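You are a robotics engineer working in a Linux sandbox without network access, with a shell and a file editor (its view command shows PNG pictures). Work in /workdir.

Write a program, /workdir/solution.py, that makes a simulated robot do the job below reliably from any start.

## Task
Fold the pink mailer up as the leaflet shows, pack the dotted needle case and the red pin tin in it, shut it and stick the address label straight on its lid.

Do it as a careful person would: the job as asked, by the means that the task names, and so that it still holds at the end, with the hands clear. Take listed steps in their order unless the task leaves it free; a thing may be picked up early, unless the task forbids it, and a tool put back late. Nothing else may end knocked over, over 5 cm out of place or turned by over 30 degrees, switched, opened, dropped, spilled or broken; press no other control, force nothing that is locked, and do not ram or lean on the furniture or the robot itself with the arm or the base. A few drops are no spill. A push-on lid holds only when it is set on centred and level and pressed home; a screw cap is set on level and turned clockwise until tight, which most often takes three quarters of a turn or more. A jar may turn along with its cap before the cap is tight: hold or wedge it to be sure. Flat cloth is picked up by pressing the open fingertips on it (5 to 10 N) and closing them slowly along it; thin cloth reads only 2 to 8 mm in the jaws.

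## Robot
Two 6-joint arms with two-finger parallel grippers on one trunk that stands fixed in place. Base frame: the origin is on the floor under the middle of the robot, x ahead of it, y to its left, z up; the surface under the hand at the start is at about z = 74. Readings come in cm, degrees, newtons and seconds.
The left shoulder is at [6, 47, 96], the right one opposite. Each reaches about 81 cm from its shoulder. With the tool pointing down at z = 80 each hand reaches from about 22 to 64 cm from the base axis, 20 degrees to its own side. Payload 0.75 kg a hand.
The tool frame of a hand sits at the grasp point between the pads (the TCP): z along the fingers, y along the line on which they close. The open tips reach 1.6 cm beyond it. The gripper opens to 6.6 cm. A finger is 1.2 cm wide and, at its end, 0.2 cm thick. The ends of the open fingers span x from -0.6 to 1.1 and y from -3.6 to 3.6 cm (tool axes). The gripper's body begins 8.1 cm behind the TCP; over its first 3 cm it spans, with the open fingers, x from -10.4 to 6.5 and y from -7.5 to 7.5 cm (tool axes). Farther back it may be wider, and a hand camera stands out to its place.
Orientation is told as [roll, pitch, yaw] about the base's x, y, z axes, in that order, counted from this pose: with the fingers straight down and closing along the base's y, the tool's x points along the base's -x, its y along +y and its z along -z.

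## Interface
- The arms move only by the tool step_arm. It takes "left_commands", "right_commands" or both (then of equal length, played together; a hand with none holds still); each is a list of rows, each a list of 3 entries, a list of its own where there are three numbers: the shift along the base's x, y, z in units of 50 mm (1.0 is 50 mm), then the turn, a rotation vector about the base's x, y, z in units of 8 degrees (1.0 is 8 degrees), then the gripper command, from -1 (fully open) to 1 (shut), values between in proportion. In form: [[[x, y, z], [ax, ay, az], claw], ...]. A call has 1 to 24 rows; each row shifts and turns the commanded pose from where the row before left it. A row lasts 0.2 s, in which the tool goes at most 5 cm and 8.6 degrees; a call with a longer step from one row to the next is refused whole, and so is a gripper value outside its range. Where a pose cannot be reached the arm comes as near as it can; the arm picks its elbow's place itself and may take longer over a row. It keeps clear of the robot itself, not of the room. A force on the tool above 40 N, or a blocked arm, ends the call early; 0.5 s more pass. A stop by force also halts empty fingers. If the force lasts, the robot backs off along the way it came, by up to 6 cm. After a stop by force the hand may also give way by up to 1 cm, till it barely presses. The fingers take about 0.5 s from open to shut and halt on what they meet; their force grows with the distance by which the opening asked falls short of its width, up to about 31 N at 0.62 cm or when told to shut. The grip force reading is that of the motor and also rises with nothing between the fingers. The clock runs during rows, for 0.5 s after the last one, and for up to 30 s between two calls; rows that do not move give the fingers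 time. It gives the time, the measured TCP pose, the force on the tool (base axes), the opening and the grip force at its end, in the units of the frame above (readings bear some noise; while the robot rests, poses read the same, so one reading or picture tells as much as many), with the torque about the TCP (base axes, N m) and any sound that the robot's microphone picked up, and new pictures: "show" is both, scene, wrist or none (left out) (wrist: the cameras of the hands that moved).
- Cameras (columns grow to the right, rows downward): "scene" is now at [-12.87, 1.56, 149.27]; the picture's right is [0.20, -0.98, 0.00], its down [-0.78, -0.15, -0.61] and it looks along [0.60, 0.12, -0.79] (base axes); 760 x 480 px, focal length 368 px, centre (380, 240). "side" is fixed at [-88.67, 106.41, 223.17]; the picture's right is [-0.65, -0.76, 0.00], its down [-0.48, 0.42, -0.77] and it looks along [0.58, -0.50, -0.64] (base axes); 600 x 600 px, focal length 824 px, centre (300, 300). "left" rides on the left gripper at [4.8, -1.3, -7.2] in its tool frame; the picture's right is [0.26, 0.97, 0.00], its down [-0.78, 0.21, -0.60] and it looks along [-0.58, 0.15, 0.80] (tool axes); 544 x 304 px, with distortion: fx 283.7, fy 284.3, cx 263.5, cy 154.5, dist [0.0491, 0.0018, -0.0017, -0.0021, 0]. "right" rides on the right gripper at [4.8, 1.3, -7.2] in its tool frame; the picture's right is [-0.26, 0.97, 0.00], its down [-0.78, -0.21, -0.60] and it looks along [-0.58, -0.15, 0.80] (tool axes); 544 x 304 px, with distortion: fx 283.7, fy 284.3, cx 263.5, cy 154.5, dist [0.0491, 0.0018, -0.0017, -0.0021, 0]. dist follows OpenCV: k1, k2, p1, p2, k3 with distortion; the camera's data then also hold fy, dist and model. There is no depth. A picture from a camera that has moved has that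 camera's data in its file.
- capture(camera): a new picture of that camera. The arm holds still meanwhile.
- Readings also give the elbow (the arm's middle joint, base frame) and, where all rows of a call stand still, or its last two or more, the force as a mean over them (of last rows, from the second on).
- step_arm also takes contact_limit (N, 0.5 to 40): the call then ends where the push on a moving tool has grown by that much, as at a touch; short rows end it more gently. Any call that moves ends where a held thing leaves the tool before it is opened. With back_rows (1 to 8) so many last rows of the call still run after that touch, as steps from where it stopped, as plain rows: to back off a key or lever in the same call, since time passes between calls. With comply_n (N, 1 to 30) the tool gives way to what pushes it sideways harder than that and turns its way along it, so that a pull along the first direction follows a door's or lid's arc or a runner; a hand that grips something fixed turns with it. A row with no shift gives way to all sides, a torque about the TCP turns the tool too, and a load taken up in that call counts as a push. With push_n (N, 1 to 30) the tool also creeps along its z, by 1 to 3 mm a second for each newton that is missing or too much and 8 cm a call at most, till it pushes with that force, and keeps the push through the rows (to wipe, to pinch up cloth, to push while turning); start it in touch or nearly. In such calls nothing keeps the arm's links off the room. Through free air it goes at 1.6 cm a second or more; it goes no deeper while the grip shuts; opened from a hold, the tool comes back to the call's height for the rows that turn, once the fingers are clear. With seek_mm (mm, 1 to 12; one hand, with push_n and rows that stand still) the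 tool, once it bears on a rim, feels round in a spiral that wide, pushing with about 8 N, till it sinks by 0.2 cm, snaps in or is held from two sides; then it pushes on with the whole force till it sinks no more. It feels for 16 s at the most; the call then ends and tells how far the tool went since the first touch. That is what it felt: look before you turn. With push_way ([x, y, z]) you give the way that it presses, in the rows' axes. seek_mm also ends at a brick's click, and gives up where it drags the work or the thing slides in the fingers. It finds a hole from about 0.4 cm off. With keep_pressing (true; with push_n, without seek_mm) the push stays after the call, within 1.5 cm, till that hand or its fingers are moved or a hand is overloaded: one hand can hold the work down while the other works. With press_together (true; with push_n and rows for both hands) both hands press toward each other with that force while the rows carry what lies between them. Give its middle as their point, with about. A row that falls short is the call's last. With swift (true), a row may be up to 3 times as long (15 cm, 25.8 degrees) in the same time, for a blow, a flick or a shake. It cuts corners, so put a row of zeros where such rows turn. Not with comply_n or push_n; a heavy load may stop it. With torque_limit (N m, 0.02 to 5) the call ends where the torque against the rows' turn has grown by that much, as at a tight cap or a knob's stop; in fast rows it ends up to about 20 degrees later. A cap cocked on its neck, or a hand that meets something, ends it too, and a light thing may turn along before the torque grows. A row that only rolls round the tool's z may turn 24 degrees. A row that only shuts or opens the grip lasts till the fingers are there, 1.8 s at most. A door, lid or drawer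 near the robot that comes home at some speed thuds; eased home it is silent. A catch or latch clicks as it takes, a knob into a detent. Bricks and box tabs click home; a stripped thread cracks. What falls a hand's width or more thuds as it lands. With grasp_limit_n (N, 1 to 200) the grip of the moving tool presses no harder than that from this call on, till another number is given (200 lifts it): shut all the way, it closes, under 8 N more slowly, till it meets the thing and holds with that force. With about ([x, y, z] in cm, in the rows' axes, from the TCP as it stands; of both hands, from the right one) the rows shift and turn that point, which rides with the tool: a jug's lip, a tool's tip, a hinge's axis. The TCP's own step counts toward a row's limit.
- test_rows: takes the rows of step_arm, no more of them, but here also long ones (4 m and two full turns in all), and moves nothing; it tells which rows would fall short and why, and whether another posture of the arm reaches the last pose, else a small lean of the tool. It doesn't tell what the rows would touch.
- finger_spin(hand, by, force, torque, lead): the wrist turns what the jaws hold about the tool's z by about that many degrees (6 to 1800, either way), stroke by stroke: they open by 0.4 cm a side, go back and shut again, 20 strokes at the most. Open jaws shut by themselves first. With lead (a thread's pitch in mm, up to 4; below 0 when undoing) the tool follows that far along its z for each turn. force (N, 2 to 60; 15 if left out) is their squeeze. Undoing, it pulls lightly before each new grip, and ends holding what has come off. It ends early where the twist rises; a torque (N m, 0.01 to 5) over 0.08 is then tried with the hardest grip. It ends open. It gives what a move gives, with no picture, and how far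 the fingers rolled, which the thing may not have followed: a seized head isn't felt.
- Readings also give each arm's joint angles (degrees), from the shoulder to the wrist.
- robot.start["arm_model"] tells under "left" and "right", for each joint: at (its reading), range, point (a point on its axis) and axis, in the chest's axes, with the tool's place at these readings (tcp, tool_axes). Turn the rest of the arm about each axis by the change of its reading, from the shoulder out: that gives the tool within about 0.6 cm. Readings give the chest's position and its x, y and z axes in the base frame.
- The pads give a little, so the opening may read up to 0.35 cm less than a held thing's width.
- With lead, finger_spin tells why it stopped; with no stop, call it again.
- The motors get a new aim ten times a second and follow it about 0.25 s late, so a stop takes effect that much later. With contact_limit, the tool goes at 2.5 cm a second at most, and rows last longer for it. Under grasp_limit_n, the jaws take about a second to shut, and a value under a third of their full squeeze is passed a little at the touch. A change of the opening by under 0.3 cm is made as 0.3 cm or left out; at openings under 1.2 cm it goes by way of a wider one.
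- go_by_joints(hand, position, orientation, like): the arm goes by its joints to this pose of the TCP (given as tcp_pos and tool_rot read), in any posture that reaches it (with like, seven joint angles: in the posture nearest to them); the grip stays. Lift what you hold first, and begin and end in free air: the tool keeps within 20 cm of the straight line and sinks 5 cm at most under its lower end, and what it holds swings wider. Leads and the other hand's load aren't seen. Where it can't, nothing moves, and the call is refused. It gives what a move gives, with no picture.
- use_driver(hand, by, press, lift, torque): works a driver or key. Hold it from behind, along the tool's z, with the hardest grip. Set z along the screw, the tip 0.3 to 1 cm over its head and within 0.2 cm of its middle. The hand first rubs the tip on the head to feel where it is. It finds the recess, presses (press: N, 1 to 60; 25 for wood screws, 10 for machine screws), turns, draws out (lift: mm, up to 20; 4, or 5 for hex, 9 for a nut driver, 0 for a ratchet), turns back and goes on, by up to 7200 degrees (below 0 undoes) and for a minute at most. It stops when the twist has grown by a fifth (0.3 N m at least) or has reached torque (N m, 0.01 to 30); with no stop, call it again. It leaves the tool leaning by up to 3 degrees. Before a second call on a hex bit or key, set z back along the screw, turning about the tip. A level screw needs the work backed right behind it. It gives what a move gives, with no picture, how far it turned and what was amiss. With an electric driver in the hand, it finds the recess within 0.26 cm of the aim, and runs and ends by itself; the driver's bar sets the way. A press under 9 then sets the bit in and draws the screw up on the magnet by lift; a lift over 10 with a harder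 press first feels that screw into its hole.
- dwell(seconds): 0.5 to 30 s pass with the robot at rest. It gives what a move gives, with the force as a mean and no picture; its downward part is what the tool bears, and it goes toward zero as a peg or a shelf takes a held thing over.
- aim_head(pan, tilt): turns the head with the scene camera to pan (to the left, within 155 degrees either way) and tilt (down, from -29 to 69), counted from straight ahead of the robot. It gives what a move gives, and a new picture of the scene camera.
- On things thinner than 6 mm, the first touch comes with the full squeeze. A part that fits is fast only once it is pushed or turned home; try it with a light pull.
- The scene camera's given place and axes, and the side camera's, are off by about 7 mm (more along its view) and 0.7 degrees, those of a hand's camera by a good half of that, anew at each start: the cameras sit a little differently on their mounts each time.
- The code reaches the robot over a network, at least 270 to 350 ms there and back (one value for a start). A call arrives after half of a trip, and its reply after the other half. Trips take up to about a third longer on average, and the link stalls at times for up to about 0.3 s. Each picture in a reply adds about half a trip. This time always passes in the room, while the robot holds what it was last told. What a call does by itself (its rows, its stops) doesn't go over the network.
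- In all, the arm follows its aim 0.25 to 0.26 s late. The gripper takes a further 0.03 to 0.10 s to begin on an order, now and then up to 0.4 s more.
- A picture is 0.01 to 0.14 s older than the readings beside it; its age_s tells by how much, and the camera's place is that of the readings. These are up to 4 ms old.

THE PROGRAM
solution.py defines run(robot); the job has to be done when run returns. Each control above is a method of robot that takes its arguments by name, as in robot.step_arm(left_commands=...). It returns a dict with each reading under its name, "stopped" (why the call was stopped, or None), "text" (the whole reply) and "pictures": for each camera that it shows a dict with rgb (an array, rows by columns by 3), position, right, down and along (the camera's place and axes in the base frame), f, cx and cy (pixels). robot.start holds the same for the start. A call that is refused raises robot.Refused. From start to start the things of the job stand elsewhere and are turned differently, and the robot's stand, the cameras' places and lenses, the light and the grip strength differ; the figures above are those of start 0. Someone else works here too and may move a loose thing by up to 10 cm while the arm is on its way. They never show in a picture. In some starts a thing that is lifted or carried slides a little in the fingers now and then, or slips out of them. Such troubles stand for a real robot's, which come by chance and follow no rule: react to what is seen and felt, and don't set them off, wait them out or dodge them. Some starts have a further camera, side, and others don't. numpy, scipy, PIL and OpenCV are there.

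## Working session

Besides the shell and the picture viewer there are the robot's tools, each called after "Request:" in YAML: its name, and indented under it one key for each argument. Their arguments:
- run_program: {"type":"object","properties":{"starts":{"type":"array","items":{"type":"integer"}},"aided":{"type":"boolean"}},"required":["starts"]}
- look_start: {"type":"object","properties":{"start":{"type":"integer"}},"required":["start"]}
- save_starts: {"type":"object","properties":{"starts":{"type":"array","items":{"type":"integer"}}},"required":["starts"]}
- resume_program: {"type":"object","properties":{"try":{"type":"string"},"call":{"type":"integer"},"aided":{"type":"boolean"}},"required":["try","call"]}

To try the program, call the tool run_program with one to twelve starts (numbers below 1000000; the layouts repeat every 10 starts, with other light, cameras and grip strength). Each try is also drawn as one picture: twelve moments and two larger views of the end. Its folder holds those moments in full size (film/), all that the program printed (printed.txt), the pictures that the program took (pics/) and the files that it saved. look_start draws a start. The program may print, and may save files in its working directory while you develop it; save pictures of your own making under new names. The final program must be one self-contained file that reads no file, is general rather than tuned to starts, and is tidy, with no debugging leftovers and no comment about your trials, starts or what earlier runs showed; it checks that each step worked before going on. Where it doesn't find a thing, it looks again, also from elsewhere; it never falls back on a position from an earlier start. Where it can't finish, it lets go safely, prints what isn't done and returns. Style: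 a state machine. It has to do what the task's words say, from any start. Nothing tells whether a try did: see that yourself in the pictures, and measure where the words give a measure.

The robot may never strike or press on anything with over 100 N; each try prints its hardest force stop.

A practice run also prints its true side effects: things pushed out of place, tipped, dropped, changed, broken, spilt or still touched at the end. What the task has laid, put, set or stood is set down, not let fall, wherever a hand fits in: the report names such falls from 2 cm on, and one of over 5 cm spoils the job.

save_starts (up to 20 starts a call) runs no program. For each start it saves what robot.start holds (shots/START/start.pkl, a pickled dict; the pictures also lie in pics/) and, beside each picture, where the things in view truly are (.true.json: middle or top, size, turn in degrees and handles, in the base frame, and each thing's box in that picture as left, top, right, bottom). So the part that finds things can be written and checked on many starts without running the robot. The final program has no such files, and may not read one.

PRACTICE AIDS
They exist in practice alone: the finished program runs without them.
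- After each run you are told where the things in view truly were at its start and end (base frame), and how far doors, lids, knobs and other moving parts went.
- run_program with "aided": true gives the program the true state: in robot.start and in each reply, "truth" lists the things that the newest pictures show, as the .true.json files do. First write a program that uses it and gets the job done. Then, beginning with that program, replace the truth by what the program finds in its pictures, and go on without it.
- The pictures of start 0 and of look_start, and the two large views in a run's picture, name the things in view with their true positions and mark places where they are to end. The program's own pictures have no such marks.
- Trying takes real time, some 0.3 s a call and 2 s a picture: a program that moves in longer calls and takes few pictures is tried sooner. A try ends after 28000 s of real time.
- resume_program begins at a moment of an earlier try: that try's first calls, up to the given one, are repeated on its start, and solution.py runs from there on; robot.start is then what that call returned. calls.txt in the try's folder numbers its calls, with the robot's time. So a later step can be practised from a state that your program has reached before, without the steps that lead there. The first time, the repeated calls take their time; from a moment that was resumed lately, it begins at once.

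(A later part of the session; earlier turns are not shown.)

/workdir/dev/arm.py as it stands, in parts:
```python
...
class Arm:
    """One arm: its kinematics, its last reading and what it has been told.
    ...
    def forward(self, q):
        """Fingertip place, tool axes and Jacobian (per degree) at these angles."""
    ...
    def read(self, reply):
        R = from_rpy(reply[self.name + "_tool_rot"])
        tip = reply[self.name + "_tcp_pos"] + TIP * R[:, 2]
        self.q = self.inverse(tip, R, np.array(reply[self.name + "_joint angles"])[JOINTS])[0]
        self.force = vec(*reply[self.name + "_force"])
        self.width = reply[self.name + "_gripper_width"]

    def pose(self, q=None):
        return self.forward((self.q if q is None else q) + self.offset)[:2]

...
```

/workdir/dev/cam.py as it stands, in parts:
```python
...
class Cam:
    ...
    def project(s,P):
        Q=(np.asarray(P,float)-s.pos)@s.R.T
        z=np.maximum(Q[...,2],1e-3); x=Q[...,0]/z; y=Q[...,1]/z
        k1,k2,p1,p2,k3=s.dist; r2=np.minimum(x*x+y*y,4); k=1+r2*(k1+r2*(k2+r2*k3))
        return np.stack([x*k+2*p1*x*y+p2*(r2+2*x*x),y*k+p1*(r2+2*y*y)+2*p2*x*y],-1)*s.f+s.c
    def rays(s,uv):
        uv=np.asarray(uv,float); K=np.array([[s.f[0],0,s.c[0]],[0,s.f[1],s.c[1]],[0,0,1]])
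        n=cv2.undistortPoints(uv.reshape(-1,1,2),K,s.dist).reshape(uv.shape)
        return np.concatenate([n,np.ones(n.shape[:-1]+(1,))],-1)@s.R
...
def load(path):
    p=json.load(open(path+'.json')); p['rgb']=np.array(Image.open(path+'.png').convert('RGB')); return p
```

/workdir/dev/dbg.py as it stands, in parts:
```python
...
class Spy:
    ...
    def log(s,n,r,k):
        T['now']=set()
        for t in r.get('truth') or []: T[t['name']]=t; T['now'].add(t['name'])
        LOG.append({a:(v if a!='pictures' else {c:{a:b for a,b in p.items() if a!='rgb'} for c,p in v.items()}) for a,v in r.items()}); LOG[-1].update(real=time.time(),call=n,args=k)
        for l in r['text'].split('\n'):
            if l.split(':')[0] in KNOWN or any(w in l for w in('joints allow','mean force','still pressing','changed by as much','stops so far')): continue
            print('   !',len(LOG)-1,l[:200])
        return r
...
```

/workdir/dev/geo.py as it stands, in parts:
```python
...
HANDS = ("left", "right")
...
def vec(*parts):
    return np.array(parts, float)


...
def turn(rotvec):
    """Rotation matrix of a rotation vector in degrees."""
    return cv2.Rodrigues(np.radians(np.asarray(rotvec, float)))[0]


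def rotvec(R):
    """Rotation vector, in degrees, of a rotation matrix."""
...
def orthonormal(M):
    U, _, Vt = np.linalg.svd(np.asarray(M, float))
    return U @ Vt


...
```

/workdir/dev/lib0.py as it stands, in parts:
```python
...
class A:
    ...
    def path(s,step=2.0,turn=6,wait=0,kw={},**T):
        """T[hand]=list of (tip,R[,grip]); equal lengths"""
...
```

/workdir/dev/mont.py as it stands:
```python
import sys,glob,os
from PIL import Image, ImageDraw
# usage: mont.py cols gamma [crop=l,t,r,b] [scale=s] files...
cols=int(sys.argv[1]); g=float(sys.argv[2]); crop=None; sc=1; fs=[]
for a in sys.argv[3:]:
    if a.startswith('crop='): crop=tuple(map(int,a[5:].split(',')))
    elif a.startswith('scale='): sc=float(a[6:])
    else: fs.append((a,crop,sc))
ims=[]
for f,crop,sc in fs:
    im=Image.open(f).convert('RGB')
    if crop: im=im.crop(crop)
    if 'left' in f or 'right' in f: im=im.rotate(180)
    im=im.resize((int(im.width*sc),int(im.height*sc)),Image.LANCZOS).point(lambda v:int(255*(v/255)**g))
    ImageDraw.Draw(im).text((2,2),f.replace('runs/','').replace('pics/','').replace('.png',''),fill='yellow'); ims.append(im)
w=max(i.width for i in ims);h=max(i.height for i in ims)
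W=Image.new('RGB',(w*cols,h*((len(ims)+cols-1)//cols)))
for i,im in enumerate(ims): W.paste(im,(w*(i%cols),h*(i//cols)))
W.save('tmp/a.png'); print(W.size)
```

```bash
cd /workdir; ls runs/006_start2 | head; cat > dev/fitoff.py <<'E'
import sys,pickle,json; sys.path.insert(0,'dev')
exec(open('dev/geo.py').read()); exec(open('dev/arm.py').read())
from cam import *
np.set_printoptions(precision=2,suppress=True,linewidth=200)
names,XX,H=pickle.load(open('tmp/bundle.pkl','rb'))
for run,c,yaw,s in (('006_start2',[34.0,1.7,75.1],-86,2),('006_start7',[34.7,1.0,75.1],-94.8,7)):
  start=pickle.load(open(f'shots/{s}/start.pkl','rb'))
  LOG=pickle.load(open(f'runs/{run}/log.pkl','rb'))
  M=turn(Z*yaw)
  for h in HANDS:
    arm=Arm(h,start); D=[]
    for n,x in zip(names,XX):
        if run in n and h in n:
            p=json.load(open(n[:-4]+'.json')); k=int(n.split('/')[-1][:3])
            rep=[l for l in LOG if h in l.get('pictures',{}) and np.allclose(l['pictures'][h]['position'],p['position'],atol=.02)][0]
            arm.read(rep); tip,R=arm.pose(); pos=np.array(p['position']); C=orthonormal([p['right'],p['down'],p['along']]).T
            D.append((arm.q.copy(),R.T@(pos-tip),R.T@C,pos+M@x[:3],turn(M@x[3:])@C)); print(k,arm.q,'d',M@x[:3],M@x[3:])
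    def f(z,w=1):
        r=[]
        for q,m,Rm,pt,Ct in D:
            t,R,_=arm.forward(q+z[:6]); r+=[(t+R@(m+z[6:9])-pt)/0.1,rotvec(R@turn(z[9:12])@Rm@Ct.T)/0.2]
        return np.r_[np.concatenate(r),z[:6]/2.5,z[6:9]/.35,z[9:]/.4]
    s_=least_squares(f,np.zeros(12)); print(run,h,s_.x); r=s_.fun[:-12].reshape(-1,6)*[.1,.1,.1,.2,.2,.2]; print(r)
E
python3 dev/fitoff.py
```

```text
calls.txt
film
film.png
log.pkl
out.txt
pics
printed.txt
solution.py
3 [43.32 29.75 83.75 19.68 88.78 39.2 ] d [-0.22 -0.38 -0.43] [-2.77 -0.82  2.04]
4 [51.1  45.34 56.55 22.61 97.12 50.41] d [-0.31 -0.26 -0.35] [-3.04 -0.27  1.85]
6 [38.28 30.93 82.25 23.68 65.44 27.45] d [-0.06 -0.4  -0.18] [-2.52 -1.02  1.98]
7 [39.98 34.28 79.58 23.94 52.44 27.74] d [-0.08 -0.34 -0.04] [-2.5  -0.95  2.08]
8 [ 48.12  23.74  99.12  26.2   42.63 -58.68] d [-0.19 -0.45 -0.1 ] [-1.85 -0.69  2.13]
9 [ 48.79  23.2  100.03  24.51  41.15  32.75] d [ 0.08 -0.32 -0.05] [-2.57 -0.86  2.09]
10 [ 55.98  33.    77.23  -0.96  70.55 116.16] d [-0.26 -0.19  0.02] [-3.52 -0.16  0.98]
006_start2 left [ 0.15 -1.06  1.75  1.75 -3.38  0.23 -0.14  0.08  0.29  0.29  0.19 -0.01]
[[-0.09  0.06  0.03  0.11 -0.02 -0.04]
 [ 0.04 -0.17  0.14  0.13  0.06  0.03]
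 [ 0.04 -0.04 -0.02 -0.03  0.07  0.07]
 [ 0.18 -0.06 -0.   -0.11  0.05 -0.09]
 [ 0.03  0.04 -0.07 -0.11 -0.02  0.05]
 [-0.01  0.1  -0.05  0.06  0.07  0.08]
 [-0.06  0.01  0.01  0.06 -0.15 -0.28]]
12 [43.32 30.05 83.66 20.07 88.68 39.39] d [-0.28  0.31 -0.47] [-4.15 -2.4   0.66]
13 [50.73 45.8  55.33 23.1  97.92 50.62] d [-0.36  0.25 -0.67] [-3.8  -2.85  0.01]
15 [38.09 30.74 82.   23.89 66.07 27.23] d [-0.5   0.24 -0.53] [-3.77 -1.31  0.48]
16 [39.86 33.86 79.63 24.1  52.99 27.87] d [-0.68  0.17 -0.56] [-3.32 -1.16  0.53]
17 [ 47.98  23.95  98.45  25.93  43.77 -58.54] d [-0.03 -0.02 -0.17] [-2.65 -1.45  0.94]
18 [48.55 23.08 99.98 25.37 41.36 32.07] d [-0.59  0.09 -0.56] [-2.76 -1.39  1.03]
19 [ 55.94  32.63  77.33  -0.96  70.37 116.01] d [-0.37  0.48 -0.36] [-2.41 -2.66  0.04]
006_start2 right [ 1.3   0.88 -0.67 -3.88  0.1   2.47  0.23 -0.1  -0.32  0.28 -0.04  0.08]
[[ 0.03 -0.14 -0.04 -0.07  0.07  0.13]
 [-0.09  0.06 -0.03 -0.26 -0.02 -0.03]
 [ 0.08 -0.1  -0.01  0.07  0.01  0.  ]
 [ 0.09  0.03 -0.02  0.15  0.06  0.  ]
 [-0.08 -0.04 -0.05  0.24 -0.05  0.03]
 [-0.04  0.    0.09  0.13  0.12  0.07]
 [ 0.02  0.05  0.02  0.06 -0.08  0.03]]
3 [43.48 29.6  84.39 19.75 88.27 39.18] d [-0.43  0.16  0.74] [-2.54  0.37 -0.84]
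6 [38.07 30.93 81.58 23.89 66.37 27.34] d [-0.77  0.41  0.31] [-1.77 -0.75 -1.04]
7 [39.87 33.89 79.79 23.96 52.73 27.73] d [-0.85  0.38  0.26] [-1.22 -0.79 -0.99]
8 [ 48.06  23.72  98.84  26.08  43.31 -58.64] d [ 0.27  0.82 -0.11] [-1.2  -1.14 -0.57]
9 [ 48.67  22.92 100.21  25.04  41.1   32.18] d [-0.77  0.3   0.23] [-1.21 -0.87 -0.89]
10 [ 56.    32.85  77.23  -1.24  70.61 116.38] d [-0.73 -0.74  0.48] [-1.67  0.62 -1.36]
006_start7 left [-0.18 -0.27  0.59  1.37 -1.34 -2.29  0.81  0.14 -0.35 -0.07  0.19  0.02]
[[-0.15  0.01 -0.03  0.06 -0.18 -0.03]
 [ 0.07 -0.09  0.1   0.04  0.08  0.06]
 [ 0.11 -0.05  0.   -0.07 -0.06  0.08]
 [ 0.06  0.03  0.01  0.11  0.12 -0.06]
 [ 0.03  0.05  0.02  0.07  0.1   0.15]
 [-0.03  0.03 -0.04 -0.01  0.05 -0.3 ]]
13 [51.   45.46 56.05 22.78 97.61 50.57] d [-0.46  0.3  -1.74] [-0.26 -3.2   3.95]
15 [38.16 30.97 81.74 23.93 66.08 27.51] d [-0.11  0.44 -1.58] [-1.64 -3.49  4.94]
16 [39.94 33.96 79.55 24.14 52.8  27.87] d [-0.1   0.48 -1.38] [-2.06 -3.73  5.02]
17 [ 48.08  23.81  98.63  25.74  43.48 -58.23] d [ 0.16  1.12 -0.72] [-1.93 -3.96  5.54]
18 [ 48.66  22.98 100.16  24.72  41.14  32.37] d [-0.04  0.42 -1.4 ] [-1.44 -3.98  5.48]
19 [ 56.03  32.74  77.49  -0.96  70.1  116.11] d [-0.37  0.12 -1.01] [-0.94 -3.3   5.25]
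006_start7 right [ 1.6   0.67 -0.38 -3.73 -1.25 -2.35 -0.44 -0.03  0.52 -0.16  0.22 -0.07]
[[-0.   -0.05 -0.   -0.1  -0.    0.02]
 [ 0.08 -0.03  0.04 -0.06  0.05 -0.01]
 [ 0.07  0.07 -0.05  0.03 -0.04 -0.05]
 [-0.03 -0.06 -0.05  0.15  0.02 -0.07]
 [-0.04 -0.03  0.1   0.02  0.1   0.07]
 [-0.05  0.05 -0.03  0.02 -0.08  0.13]]
```

```bash
cd /workdir; python3 dev/mont.py 2 0.7 runs/006_start2/pics/006_left.png runs/006_start2/pics/018_right.png runs/006_start7/pics/010_left.png runs/021_start17/pics/067_right.png runs/006_start7/pics/015_right.png runs/006_start7/pics/008_left.png
```

```text
(1088, 912)
```

View /workdir/tmp/a.png

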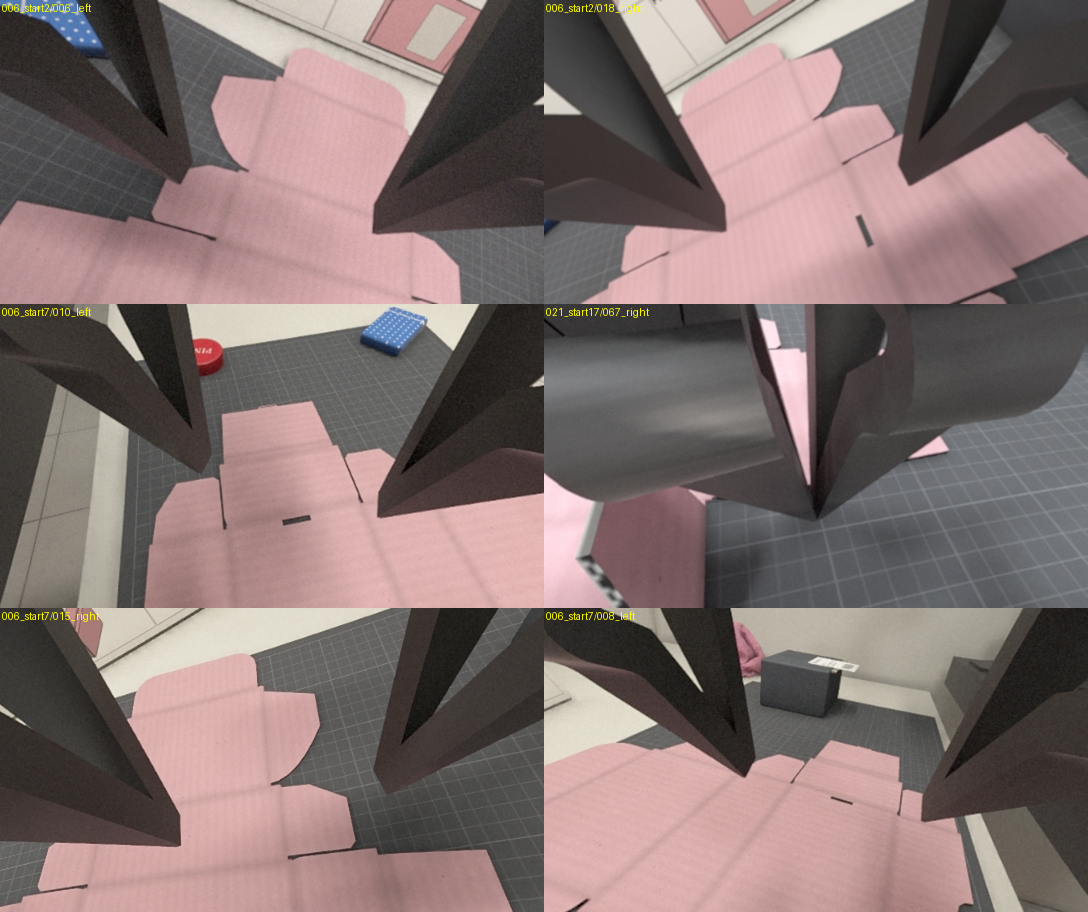

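```bash
cd /workdir; cat > tmp/t.py <<'E'
import sys,pickle,json; sys.path.insert(0,'dev')
exec(open('dev/geo.py').read()); exec(open('dev/arm.py').read())
from cam import *
np.set_printoptions(precision=2,suppress=True,linewidth=200)
rows=[]
for run,s,h,k,m,mr in (('006_start2',2,'left',6,[-.14,.08,.29],[.29,.19,0]),('006_start2',2,'right',18,[.23,-.1,-.32],[.28,-.04,.08]),('006_start7',7,'left',10,[.81,.14,-.35],[-.07,.19,.02]),('006_start7',7,'right',15,[-.44,-.03,.52],[-.16,.22,-.07])):
    start=pickle.load(open(f'shots/{s}/start.pkl','rb')); LOG=pickle.load(open(f'runs/{run}/log.pkl','rb'))
    arm=Arm(h,start); p=load(f'runs/{run}/pics/{k:03d}_{h}')
    rep=[l for l in LOG if h in l.get('pictures',{}) and np.allclose(l['pictures'][h]['position'],p['position'],atol=.02)][0]
    arm.read(rep); tip,R=arm.pose(); cam=Cam(p); print(arm.width,R.T@(cam.pos-tip),(R.T@cam.R.T).T.round(3).tolist())
    P=np.array([tip+R@vec(x,y,0) for y in (-3.3,3.3) for x in (-.6,.6)]); u0=cam.project(P)
    cam.pos=cam.pos+R@m; cam.R=(R@turn(mr)@R.T@cam.R.T).T; u1=cam.project(P)
    row=[]
    for j in (0,2):
        c=u1[j:j+2].mean(0).astype(int); im=cv2.resize((255*(p['rgb'][c[1]-35:c[1]+35,c[0]-35:c[0]+35]/255)**.6).astype(np.uint8),None,fx=4,fy=4,interpolation=cv2.INTER_CUBIC)
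        for u,col in ((u0,(255,255,0)),(u1,(0,255,0))):
            for q in u[j:j+2]: cv2.circle(im,tuple(((q-c+35.5)*4).astype(int)),3,col,-1)
        row.append(im)
    rows.append(np.vstack(row))
Image.fromarray(np.hstack(rows)).save('tmp/a.png')
E
python3 tmp/t.py
```

```text
6.59 [ 4.82 -1.22 -8.85] [[0.258, 0.966, 0.002], [-0.775, 0.208, -0.597], [-0.578, 0.152, 0.802]]
6.59 [ 4.9   1.33 -8.87] [[-0.255, 0.967, 0.001], [-0.776, -0.204, -0.598], [-0.578, -0.153, 0.802]]
6.6 [ 4.87 -1.24 -8.8 ] [[0.256, 0.967, -0.002], [-0.775, 0.204, -0.598], [-0.578, 0.154, 0.802]]
6.6 [ 4.9   1.22 -8.92] [[-0.257, 0.967, -0.001], [-0.777, -0.207, -0.595], [-0.575, -0.152, 0.804]]
```

View /workdir/tmp/a.png

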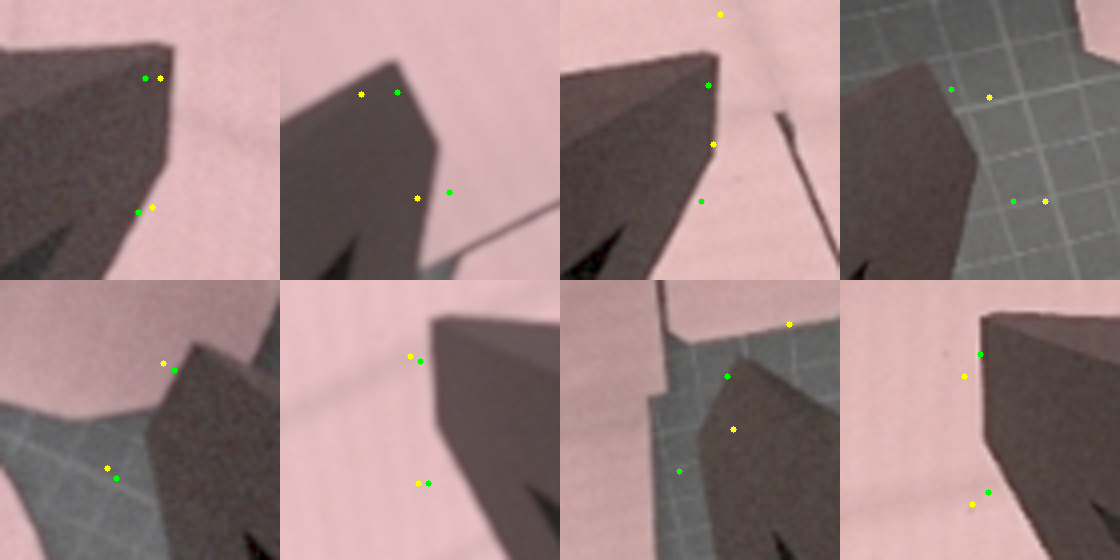

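```bash
cd /workdir; python3 -c "
import pickle,json,glob
n,X,H=pickle.load(open('tmp/bundle.pkl','rb')); print(H.round(2).tolist())
seen={}
for s in range(10):
    for f in glob.glob(f'shots/{s}/pics/*.true.json'):
        for t in json.load(open(f))['things']:
            if 'leaf' in t['name'] or 'feeder' in t['name'] or 'label' in t['name']: seen[(s,t['name'])]=(t.get('centre'),t.get('yaw'),t.get('size'))
            if s==0 and 'pivot' in t: seen[(s,t['name'])]=(t['pivot'],t['axis'])
for k in sorted(seen): print(k,seen[k])
"; python3 dev/mont.py 3 0.8 scale=0.6 shots/[0-9]/pics/000_scene.png
```

```text
[[1.16, -10.61], [7.91, -10.59], [7.99, -10.4], [10.16, -10.25], [12.68, -8.8], [12.65, -5.5], [8.3, -5.5], [8.3, -5.14], [13.84, -5.31], [13.84, -4.9], [19.69, -4.58], [19.68, -1.01], [19.93, -1.0], [20.0, 1.0], [19.69, 1.0], [19.69, 4.59], [13.89, 4.89], [13.86, 5.29], [8.3, 5.31], [8.3, 5.5], [12.64, 5.5], [12.68, 8.82], [10.17, 10.27], [8.0, 10.4], [7.46, 10.79], [9.03, 11.47], [10.52, 13.04], [11.73, 15.0], [11.74, 18.27], [7.25, 19.85], [7.3, 20.5], [6.73, 20.5], [6.7, 23.58], [6.03, 24.75], [4.9, 25.31], [0.0, 25.32]]
(0, 'address label') ([40.8, -29.2, 82.4], -91.0, [6.0, 7.5, 0.0])
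(0, 'label feeder') ([45.3, -29.3, 78.6], -91.0, [12.0, 11.8, 7.5])
(0, 'pink mailer back wall') ([39.7, -4.0, 75.0], [1.0, 0.09, 0.0])
(0, 'pink mailer front wall') ([40.6, -14.3, 75.0], [-1.0, -0.09, 0.0])
(0, 'pink mailer left back ear') ([31.4, -2.0, 75.0], [-0.09, 1.0, 0.0])
(0, 'pink mailer left front ear') ([32.9, -17.9, 75.0], [-0.09, 1.0, 0.0])
(0, 'pink mailer left inner wall') ([25.7, -10.5, 75.0], [-0.09, 1.0, 0.0])
(0, 'pink mailer left outer wall') ([31.8, -9.9, 75.0], [-0.09, 1.0, 0.0])
(0, 'pink mailer left wall top') ([26.4, -10.5, 75.0], [-0.09, 1.0, 0.0])
(0, 'pink mailer right front ear') ([48.8, -16.4, 75.0], [0.09, -1.0, 0.0])
(0, 'pink mailer tuck flap') ([38.2, 11.3, 75.0], [1.0, 0.09, 0.0])
(1, 'address label') ([44.5, -31.7, 82.4], -87.0, [6.0, 7.5, 0.0])
(2, 'address label') ([36.1, -26.8, 82.4], -92.0, [6.0, 7.5, 0.0])
(2, 'label feeder') ([40.6, -27.0, 78.6], -92.0, [12.0, 11.8, 7.5])
(3, 'address label') ([36.9, -27.0, 82.4], -90.0, [6.0, 7.5, 0.0])
(4, 'address label') ([36.9, -32.4, 82.4], -93.0, [6.0, 7.5, 0.0])
(5, 'address label') ([47.1, -37.9, 82.4], -90.0, [6.0, 7.5, 0.0])
(6, 'address label') ([36.5, -32.8, 82.4], -91.0, [6.0, 7.5, 0.0])
(7, 'address label') ([40.8, -32.6, 82.4], -91.0, [6.0, 7.5, 0.0])
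(8, 'address label') ([41.8, -37.1, 82.4], -90.0, [6.0, 7.5, 0.0])
(9, 'address label') ([46.9, -28.0, 82.4], -92.0, [6.0, 7.5, 0.0])
(1368, 1152)
```

View /workdir/tmp/a.png

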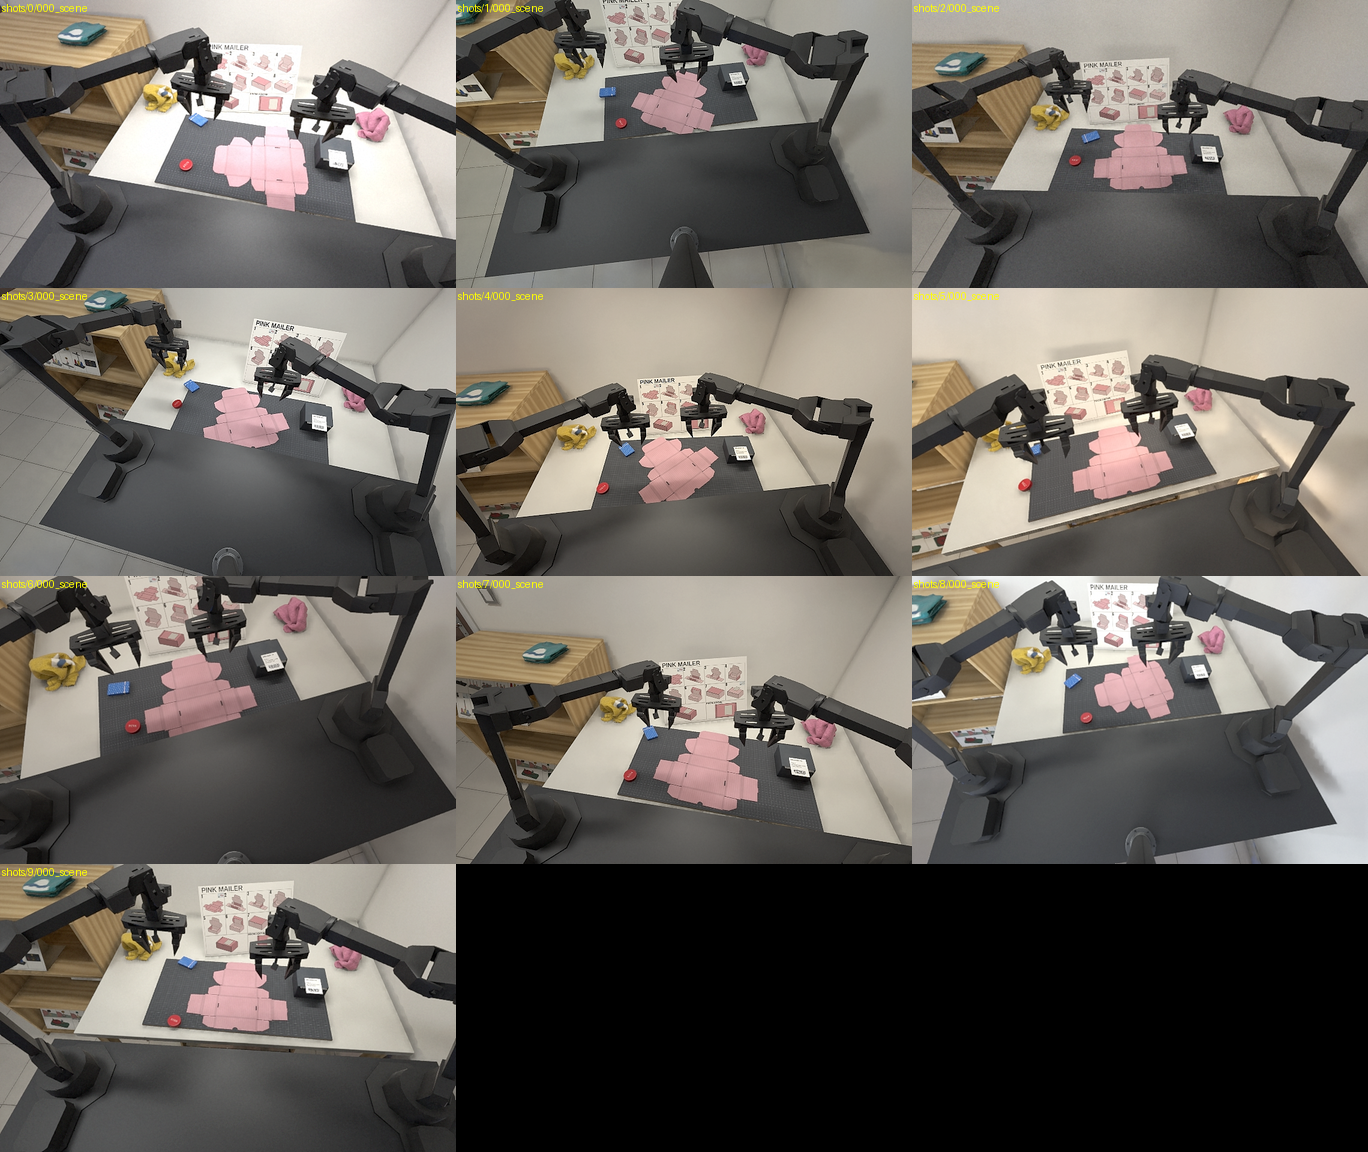

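```bash
cd /workdir; cat > dev/model.py <<'E'

# ------------------------------------------------------------------ mailer
# Card coordinates, cm: u along the base's long side, v towards the lid.

SKIN = 0.14                             # half the card's thickness
HALF_U, HALF_V = 8.3, 5.15              # the base, from its middle to the creases
WALL, EAR_U, EAR, LID, TUCK = 5.46, 7.95, 4.72, 9.88, 4.82
RIM_U, INNER_U, FLAP_U, WING_U, WING = 13.85, 14.52, 19.69, 7.25, 4.49


def blank_panels():
    """name: (parent, a point of the crease, the way out from it, outline)."""
    def whole(half):
        return half + [(-u, v) for u, v in half[::-1]]

    def strip(u0, v0, u1, v1):
        return [(u0, -v0), (u1, -v1), (u1, v1), (u0, v0)]

    panels = {
        "base": (None, (0, 0), (0, 1), whole([(8.3, -5.15), (8.3, 5.15)])),
        "front": ("base", (0, -5.15), (0, -1), whole([(7.95, -5.15), (7.95, -10.6), (1.15, -10.6), (0.6, -9.65)])),
        "back": ("base", (0, 5.15), (0, 1), whole([(7.95, 5.15), (7.95, 10.62)])),
        "lid": ("back", (0, 10.62), (0, 1), whole([(7.25, 10.62), (7.25, 20.5)])),
        "tuck": ("lid", (0, 20.5), (0, 1), whole([(6.72, 20.5), (6.7, 23.58), (6.03, 24.75), (4.9, 25.32)])),
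    }
    ear = [(7.95, 5.42), (12.67, 5.42), (12.68, 8.8), (10.17, 10.27), (7.95, 10.4)]
    wing = [(7.25, 10.75), (9.03, 11.47), (10.52, 13.04), (11.73, 15.0), (11.74, 18.27), (7.25, 19.85)]
    for s in (1, -1):
        for kind, parent, u, outline in (
                ("outer", "base", HALF_U, strip(HALF_U, 5.3, RIM_U, 5.3)),
                ("rim", ("outer", s), RIM_U, strip(RIM_U, 4.9, INNER_U, 4.87)),
                ("inner", ("rim", s), INNER_U, strip(INNER_U, 4.87, FLAP_U, 4.58)),
                ("front ear", "front", EAR_U, [(u, -v) for u, v in ear]),
                ("back ear", "back", EAR_U, ear),
                ("wing", "lid", WING_U, wing)):
            panels[kind, s] = (parent, (s * u, 0), (s, 0), [(s * a, b) for a, b in outline])
    return panels


PANELS = blank_panels()
NAMES = list(PANELS)
CREASES = NAMES[1:]


def inside_outline(outline, point):
    return cv2.pointPolygonTest(np.float32(outline), (float(point[0]), float(point[1])), False) > 0


def edge_samples():
    """Points along all panel edges: panel, place, outward normal, and if it is a cut."""
    rows = []
    for k, name in enumerate(NAMES):
        outline = np.array(PANELS[name][3], float)
        kin = [p[3] for other, p in PANELS.items() if name == p[0] or other == PANELS[name][0]]
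        for a, b in zip(outline, np.roll(outline, -1, axis=0)):
            length = np.linalg.norm(b - a)
            normal = vec(b[1] - a[1], a[0] - b[0]) / length
            normal *= -1 if inside_outline(outline, (a + b) / 2 + 0.05 * normal) else 1
            for along in np.linspace(0.3, length - 0.3, int(length / 0.45)) if length > 1 else ():
                point = a + (b - a) * along / length
                rows.append((k, *point, 0, *normal, 0, not any(inside_outline(o, point + 0.05 * normal) for o in kin)))
    rows = np.array(rows, float)
    return rows[:, 0].astype(int), rows[:, 1:4], rows[:, 4:7], rows[:, 7] > 0


def panel_chart():
    """Which panel lies at each point of the flat blank, 20 cells to the cm."""
    chart = np.full((760, 840), -1, np.int16)
    for k, name in enumerate(NAMES):
        cv2.fillPoly(chart, [np.round((np.array(PANELS[name][3]) + (21, 12)) * 20).astype(np.int32)], k)
    return chart


EDGE_PANEL, EDGE_POINT, EDGE_NORMAL, EDGE_CUT = edge_samples()
CHART = panel_chart()


class Mailer:
    """The mailer in one shape: place and yaw of its base, and its crease angles."""

    def __init__(self, place, yaw, angles):
        self.place, self.yaw, self.angle = np.array(place, float), float(yaw), dict(zip(CREASES, angles))
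        self.R = turn(Z * yaw)
        self.u, self.v = self.R[:, 0], self.R[:, 1]
        self.frames, self.hinges, self.chains = {"base": (self.R, self.place)}, {}, {"base": []}
        for name in CREASES:
            parent, point, out, _ = PANELS[name]
            (R, t), point, axis = self.frames[parent], vec(*point, 0), np.cross(vec(*out, 0), Z)
            Q = turn(axis * self.angle[name])
            self.frames[name] = R @ Q, t + R @ (point - Q @ point)
            self.hinges[name] = R @ point + t, R @ axis
            self.chains[name] = self.chains[parent] + [name]

    def bent(self, angles):
        return Mailer(self.place, self.yaw, [angles.get(name, self.angle[name]) for name in CREASES])

    def at(self, u, v, z=0.0, panel="base"):
        """Where a point given in card coordinates is."""
        R, t = self.frames[panel]
        return R @ vec(u, v, z) + t

    def way(self, u, v, z):
        """A direction given in the base's axes."""
        return self.R @ vec(u, v, z)

    def local(self, point):
        return (point - self.place) @ self.R

    def edges(self):
        """Edge samples in the room: place, outward normal, normal of the face."""
        R = np.array([self.frames[name][0] for name in NAMES])[EDGE_PANEL]
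        t = np.array([self.frames[name][1] for name in NAMES])[EDGE_PANEL]
        return np.einsum("nij,nj->ni", R, EDGE_POINT) + t, np.einsum("nij,nj->ni", R, EDGE_NORMAL), R[:, :, 2]

    def cast(self, origin, rays):
        """How far along each ray the first panel lies (inf for none), and which it is."""
        depth, panel = np.full(rays.shape[:-1], np.inf), np.full(rays.shape[:-1], -1)
        for k, name in enumerate(NAMES):
            R, t = self.frames[name]
            start, way = (origin - t) @ R, rays @ R
            far = (np.copysign(SKIN, start[2]) - start[2]) / np.where(np.abs(way[..., 2]) < 1e-6, 1e-6, way[..., 2])
            column = np.clip((start[0] + far * way[..., 0] + 21) * 20 + 0.5, 0, 839).astype(int)
            row = np.clip((start[1] + far * way[..., 1] + 12) * 20 + 0.5, 0, 759).astype(int)
            hit = (CHART[row, column] == k) & (far > 0) & (far < depth)
            depth[hit], panel[hit] = far[hit], k
        return depth, panel
E
cat > tmp/t.py <<'E'
import sys,pickle,json,glob; sys.path.insert(0,'dev')
from cam import *
import cv2
# finger silhouettes: darkness statistics over the start pictures
for h in ('left','right'):
    ims=[np.array(Image.open(f).convert('RGB')).astype(float) for f in glob.glob(f'shots/*/pics/000_{h}.png')+glob.glob(f'runs/006*/pics/0*_{h}.png')]
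    a=np.array([i.mean(2)/np.percentile(i.mean(2),90) for i in ims])
    m=(np.percentile(a,80,axis=0)*255).clip(0,255).astype(np.uint8); m=cv2.cvtColor(m,cv2.COLOR_GRAY2RGB)
    for x in range(0,544,50): cv2.line(m,(x,0),(x,304),(255,255,0),1); cv2.putText(m,str(x),(x+2,10),0,.35,(255,0,0))
    for y in range(0,304,50): cv2.line(m,(0,y),(544,y),(255,255,0),1); cv2.putText(m,str(y),(2,y+20),0,.35,(255,0,0))
    out=m if h=='left' else np.hstack([out,m])
Image.fromarray(out).save('tmp/a.png')
E
python3 tmp/t.py
```

```text
(no output)
```

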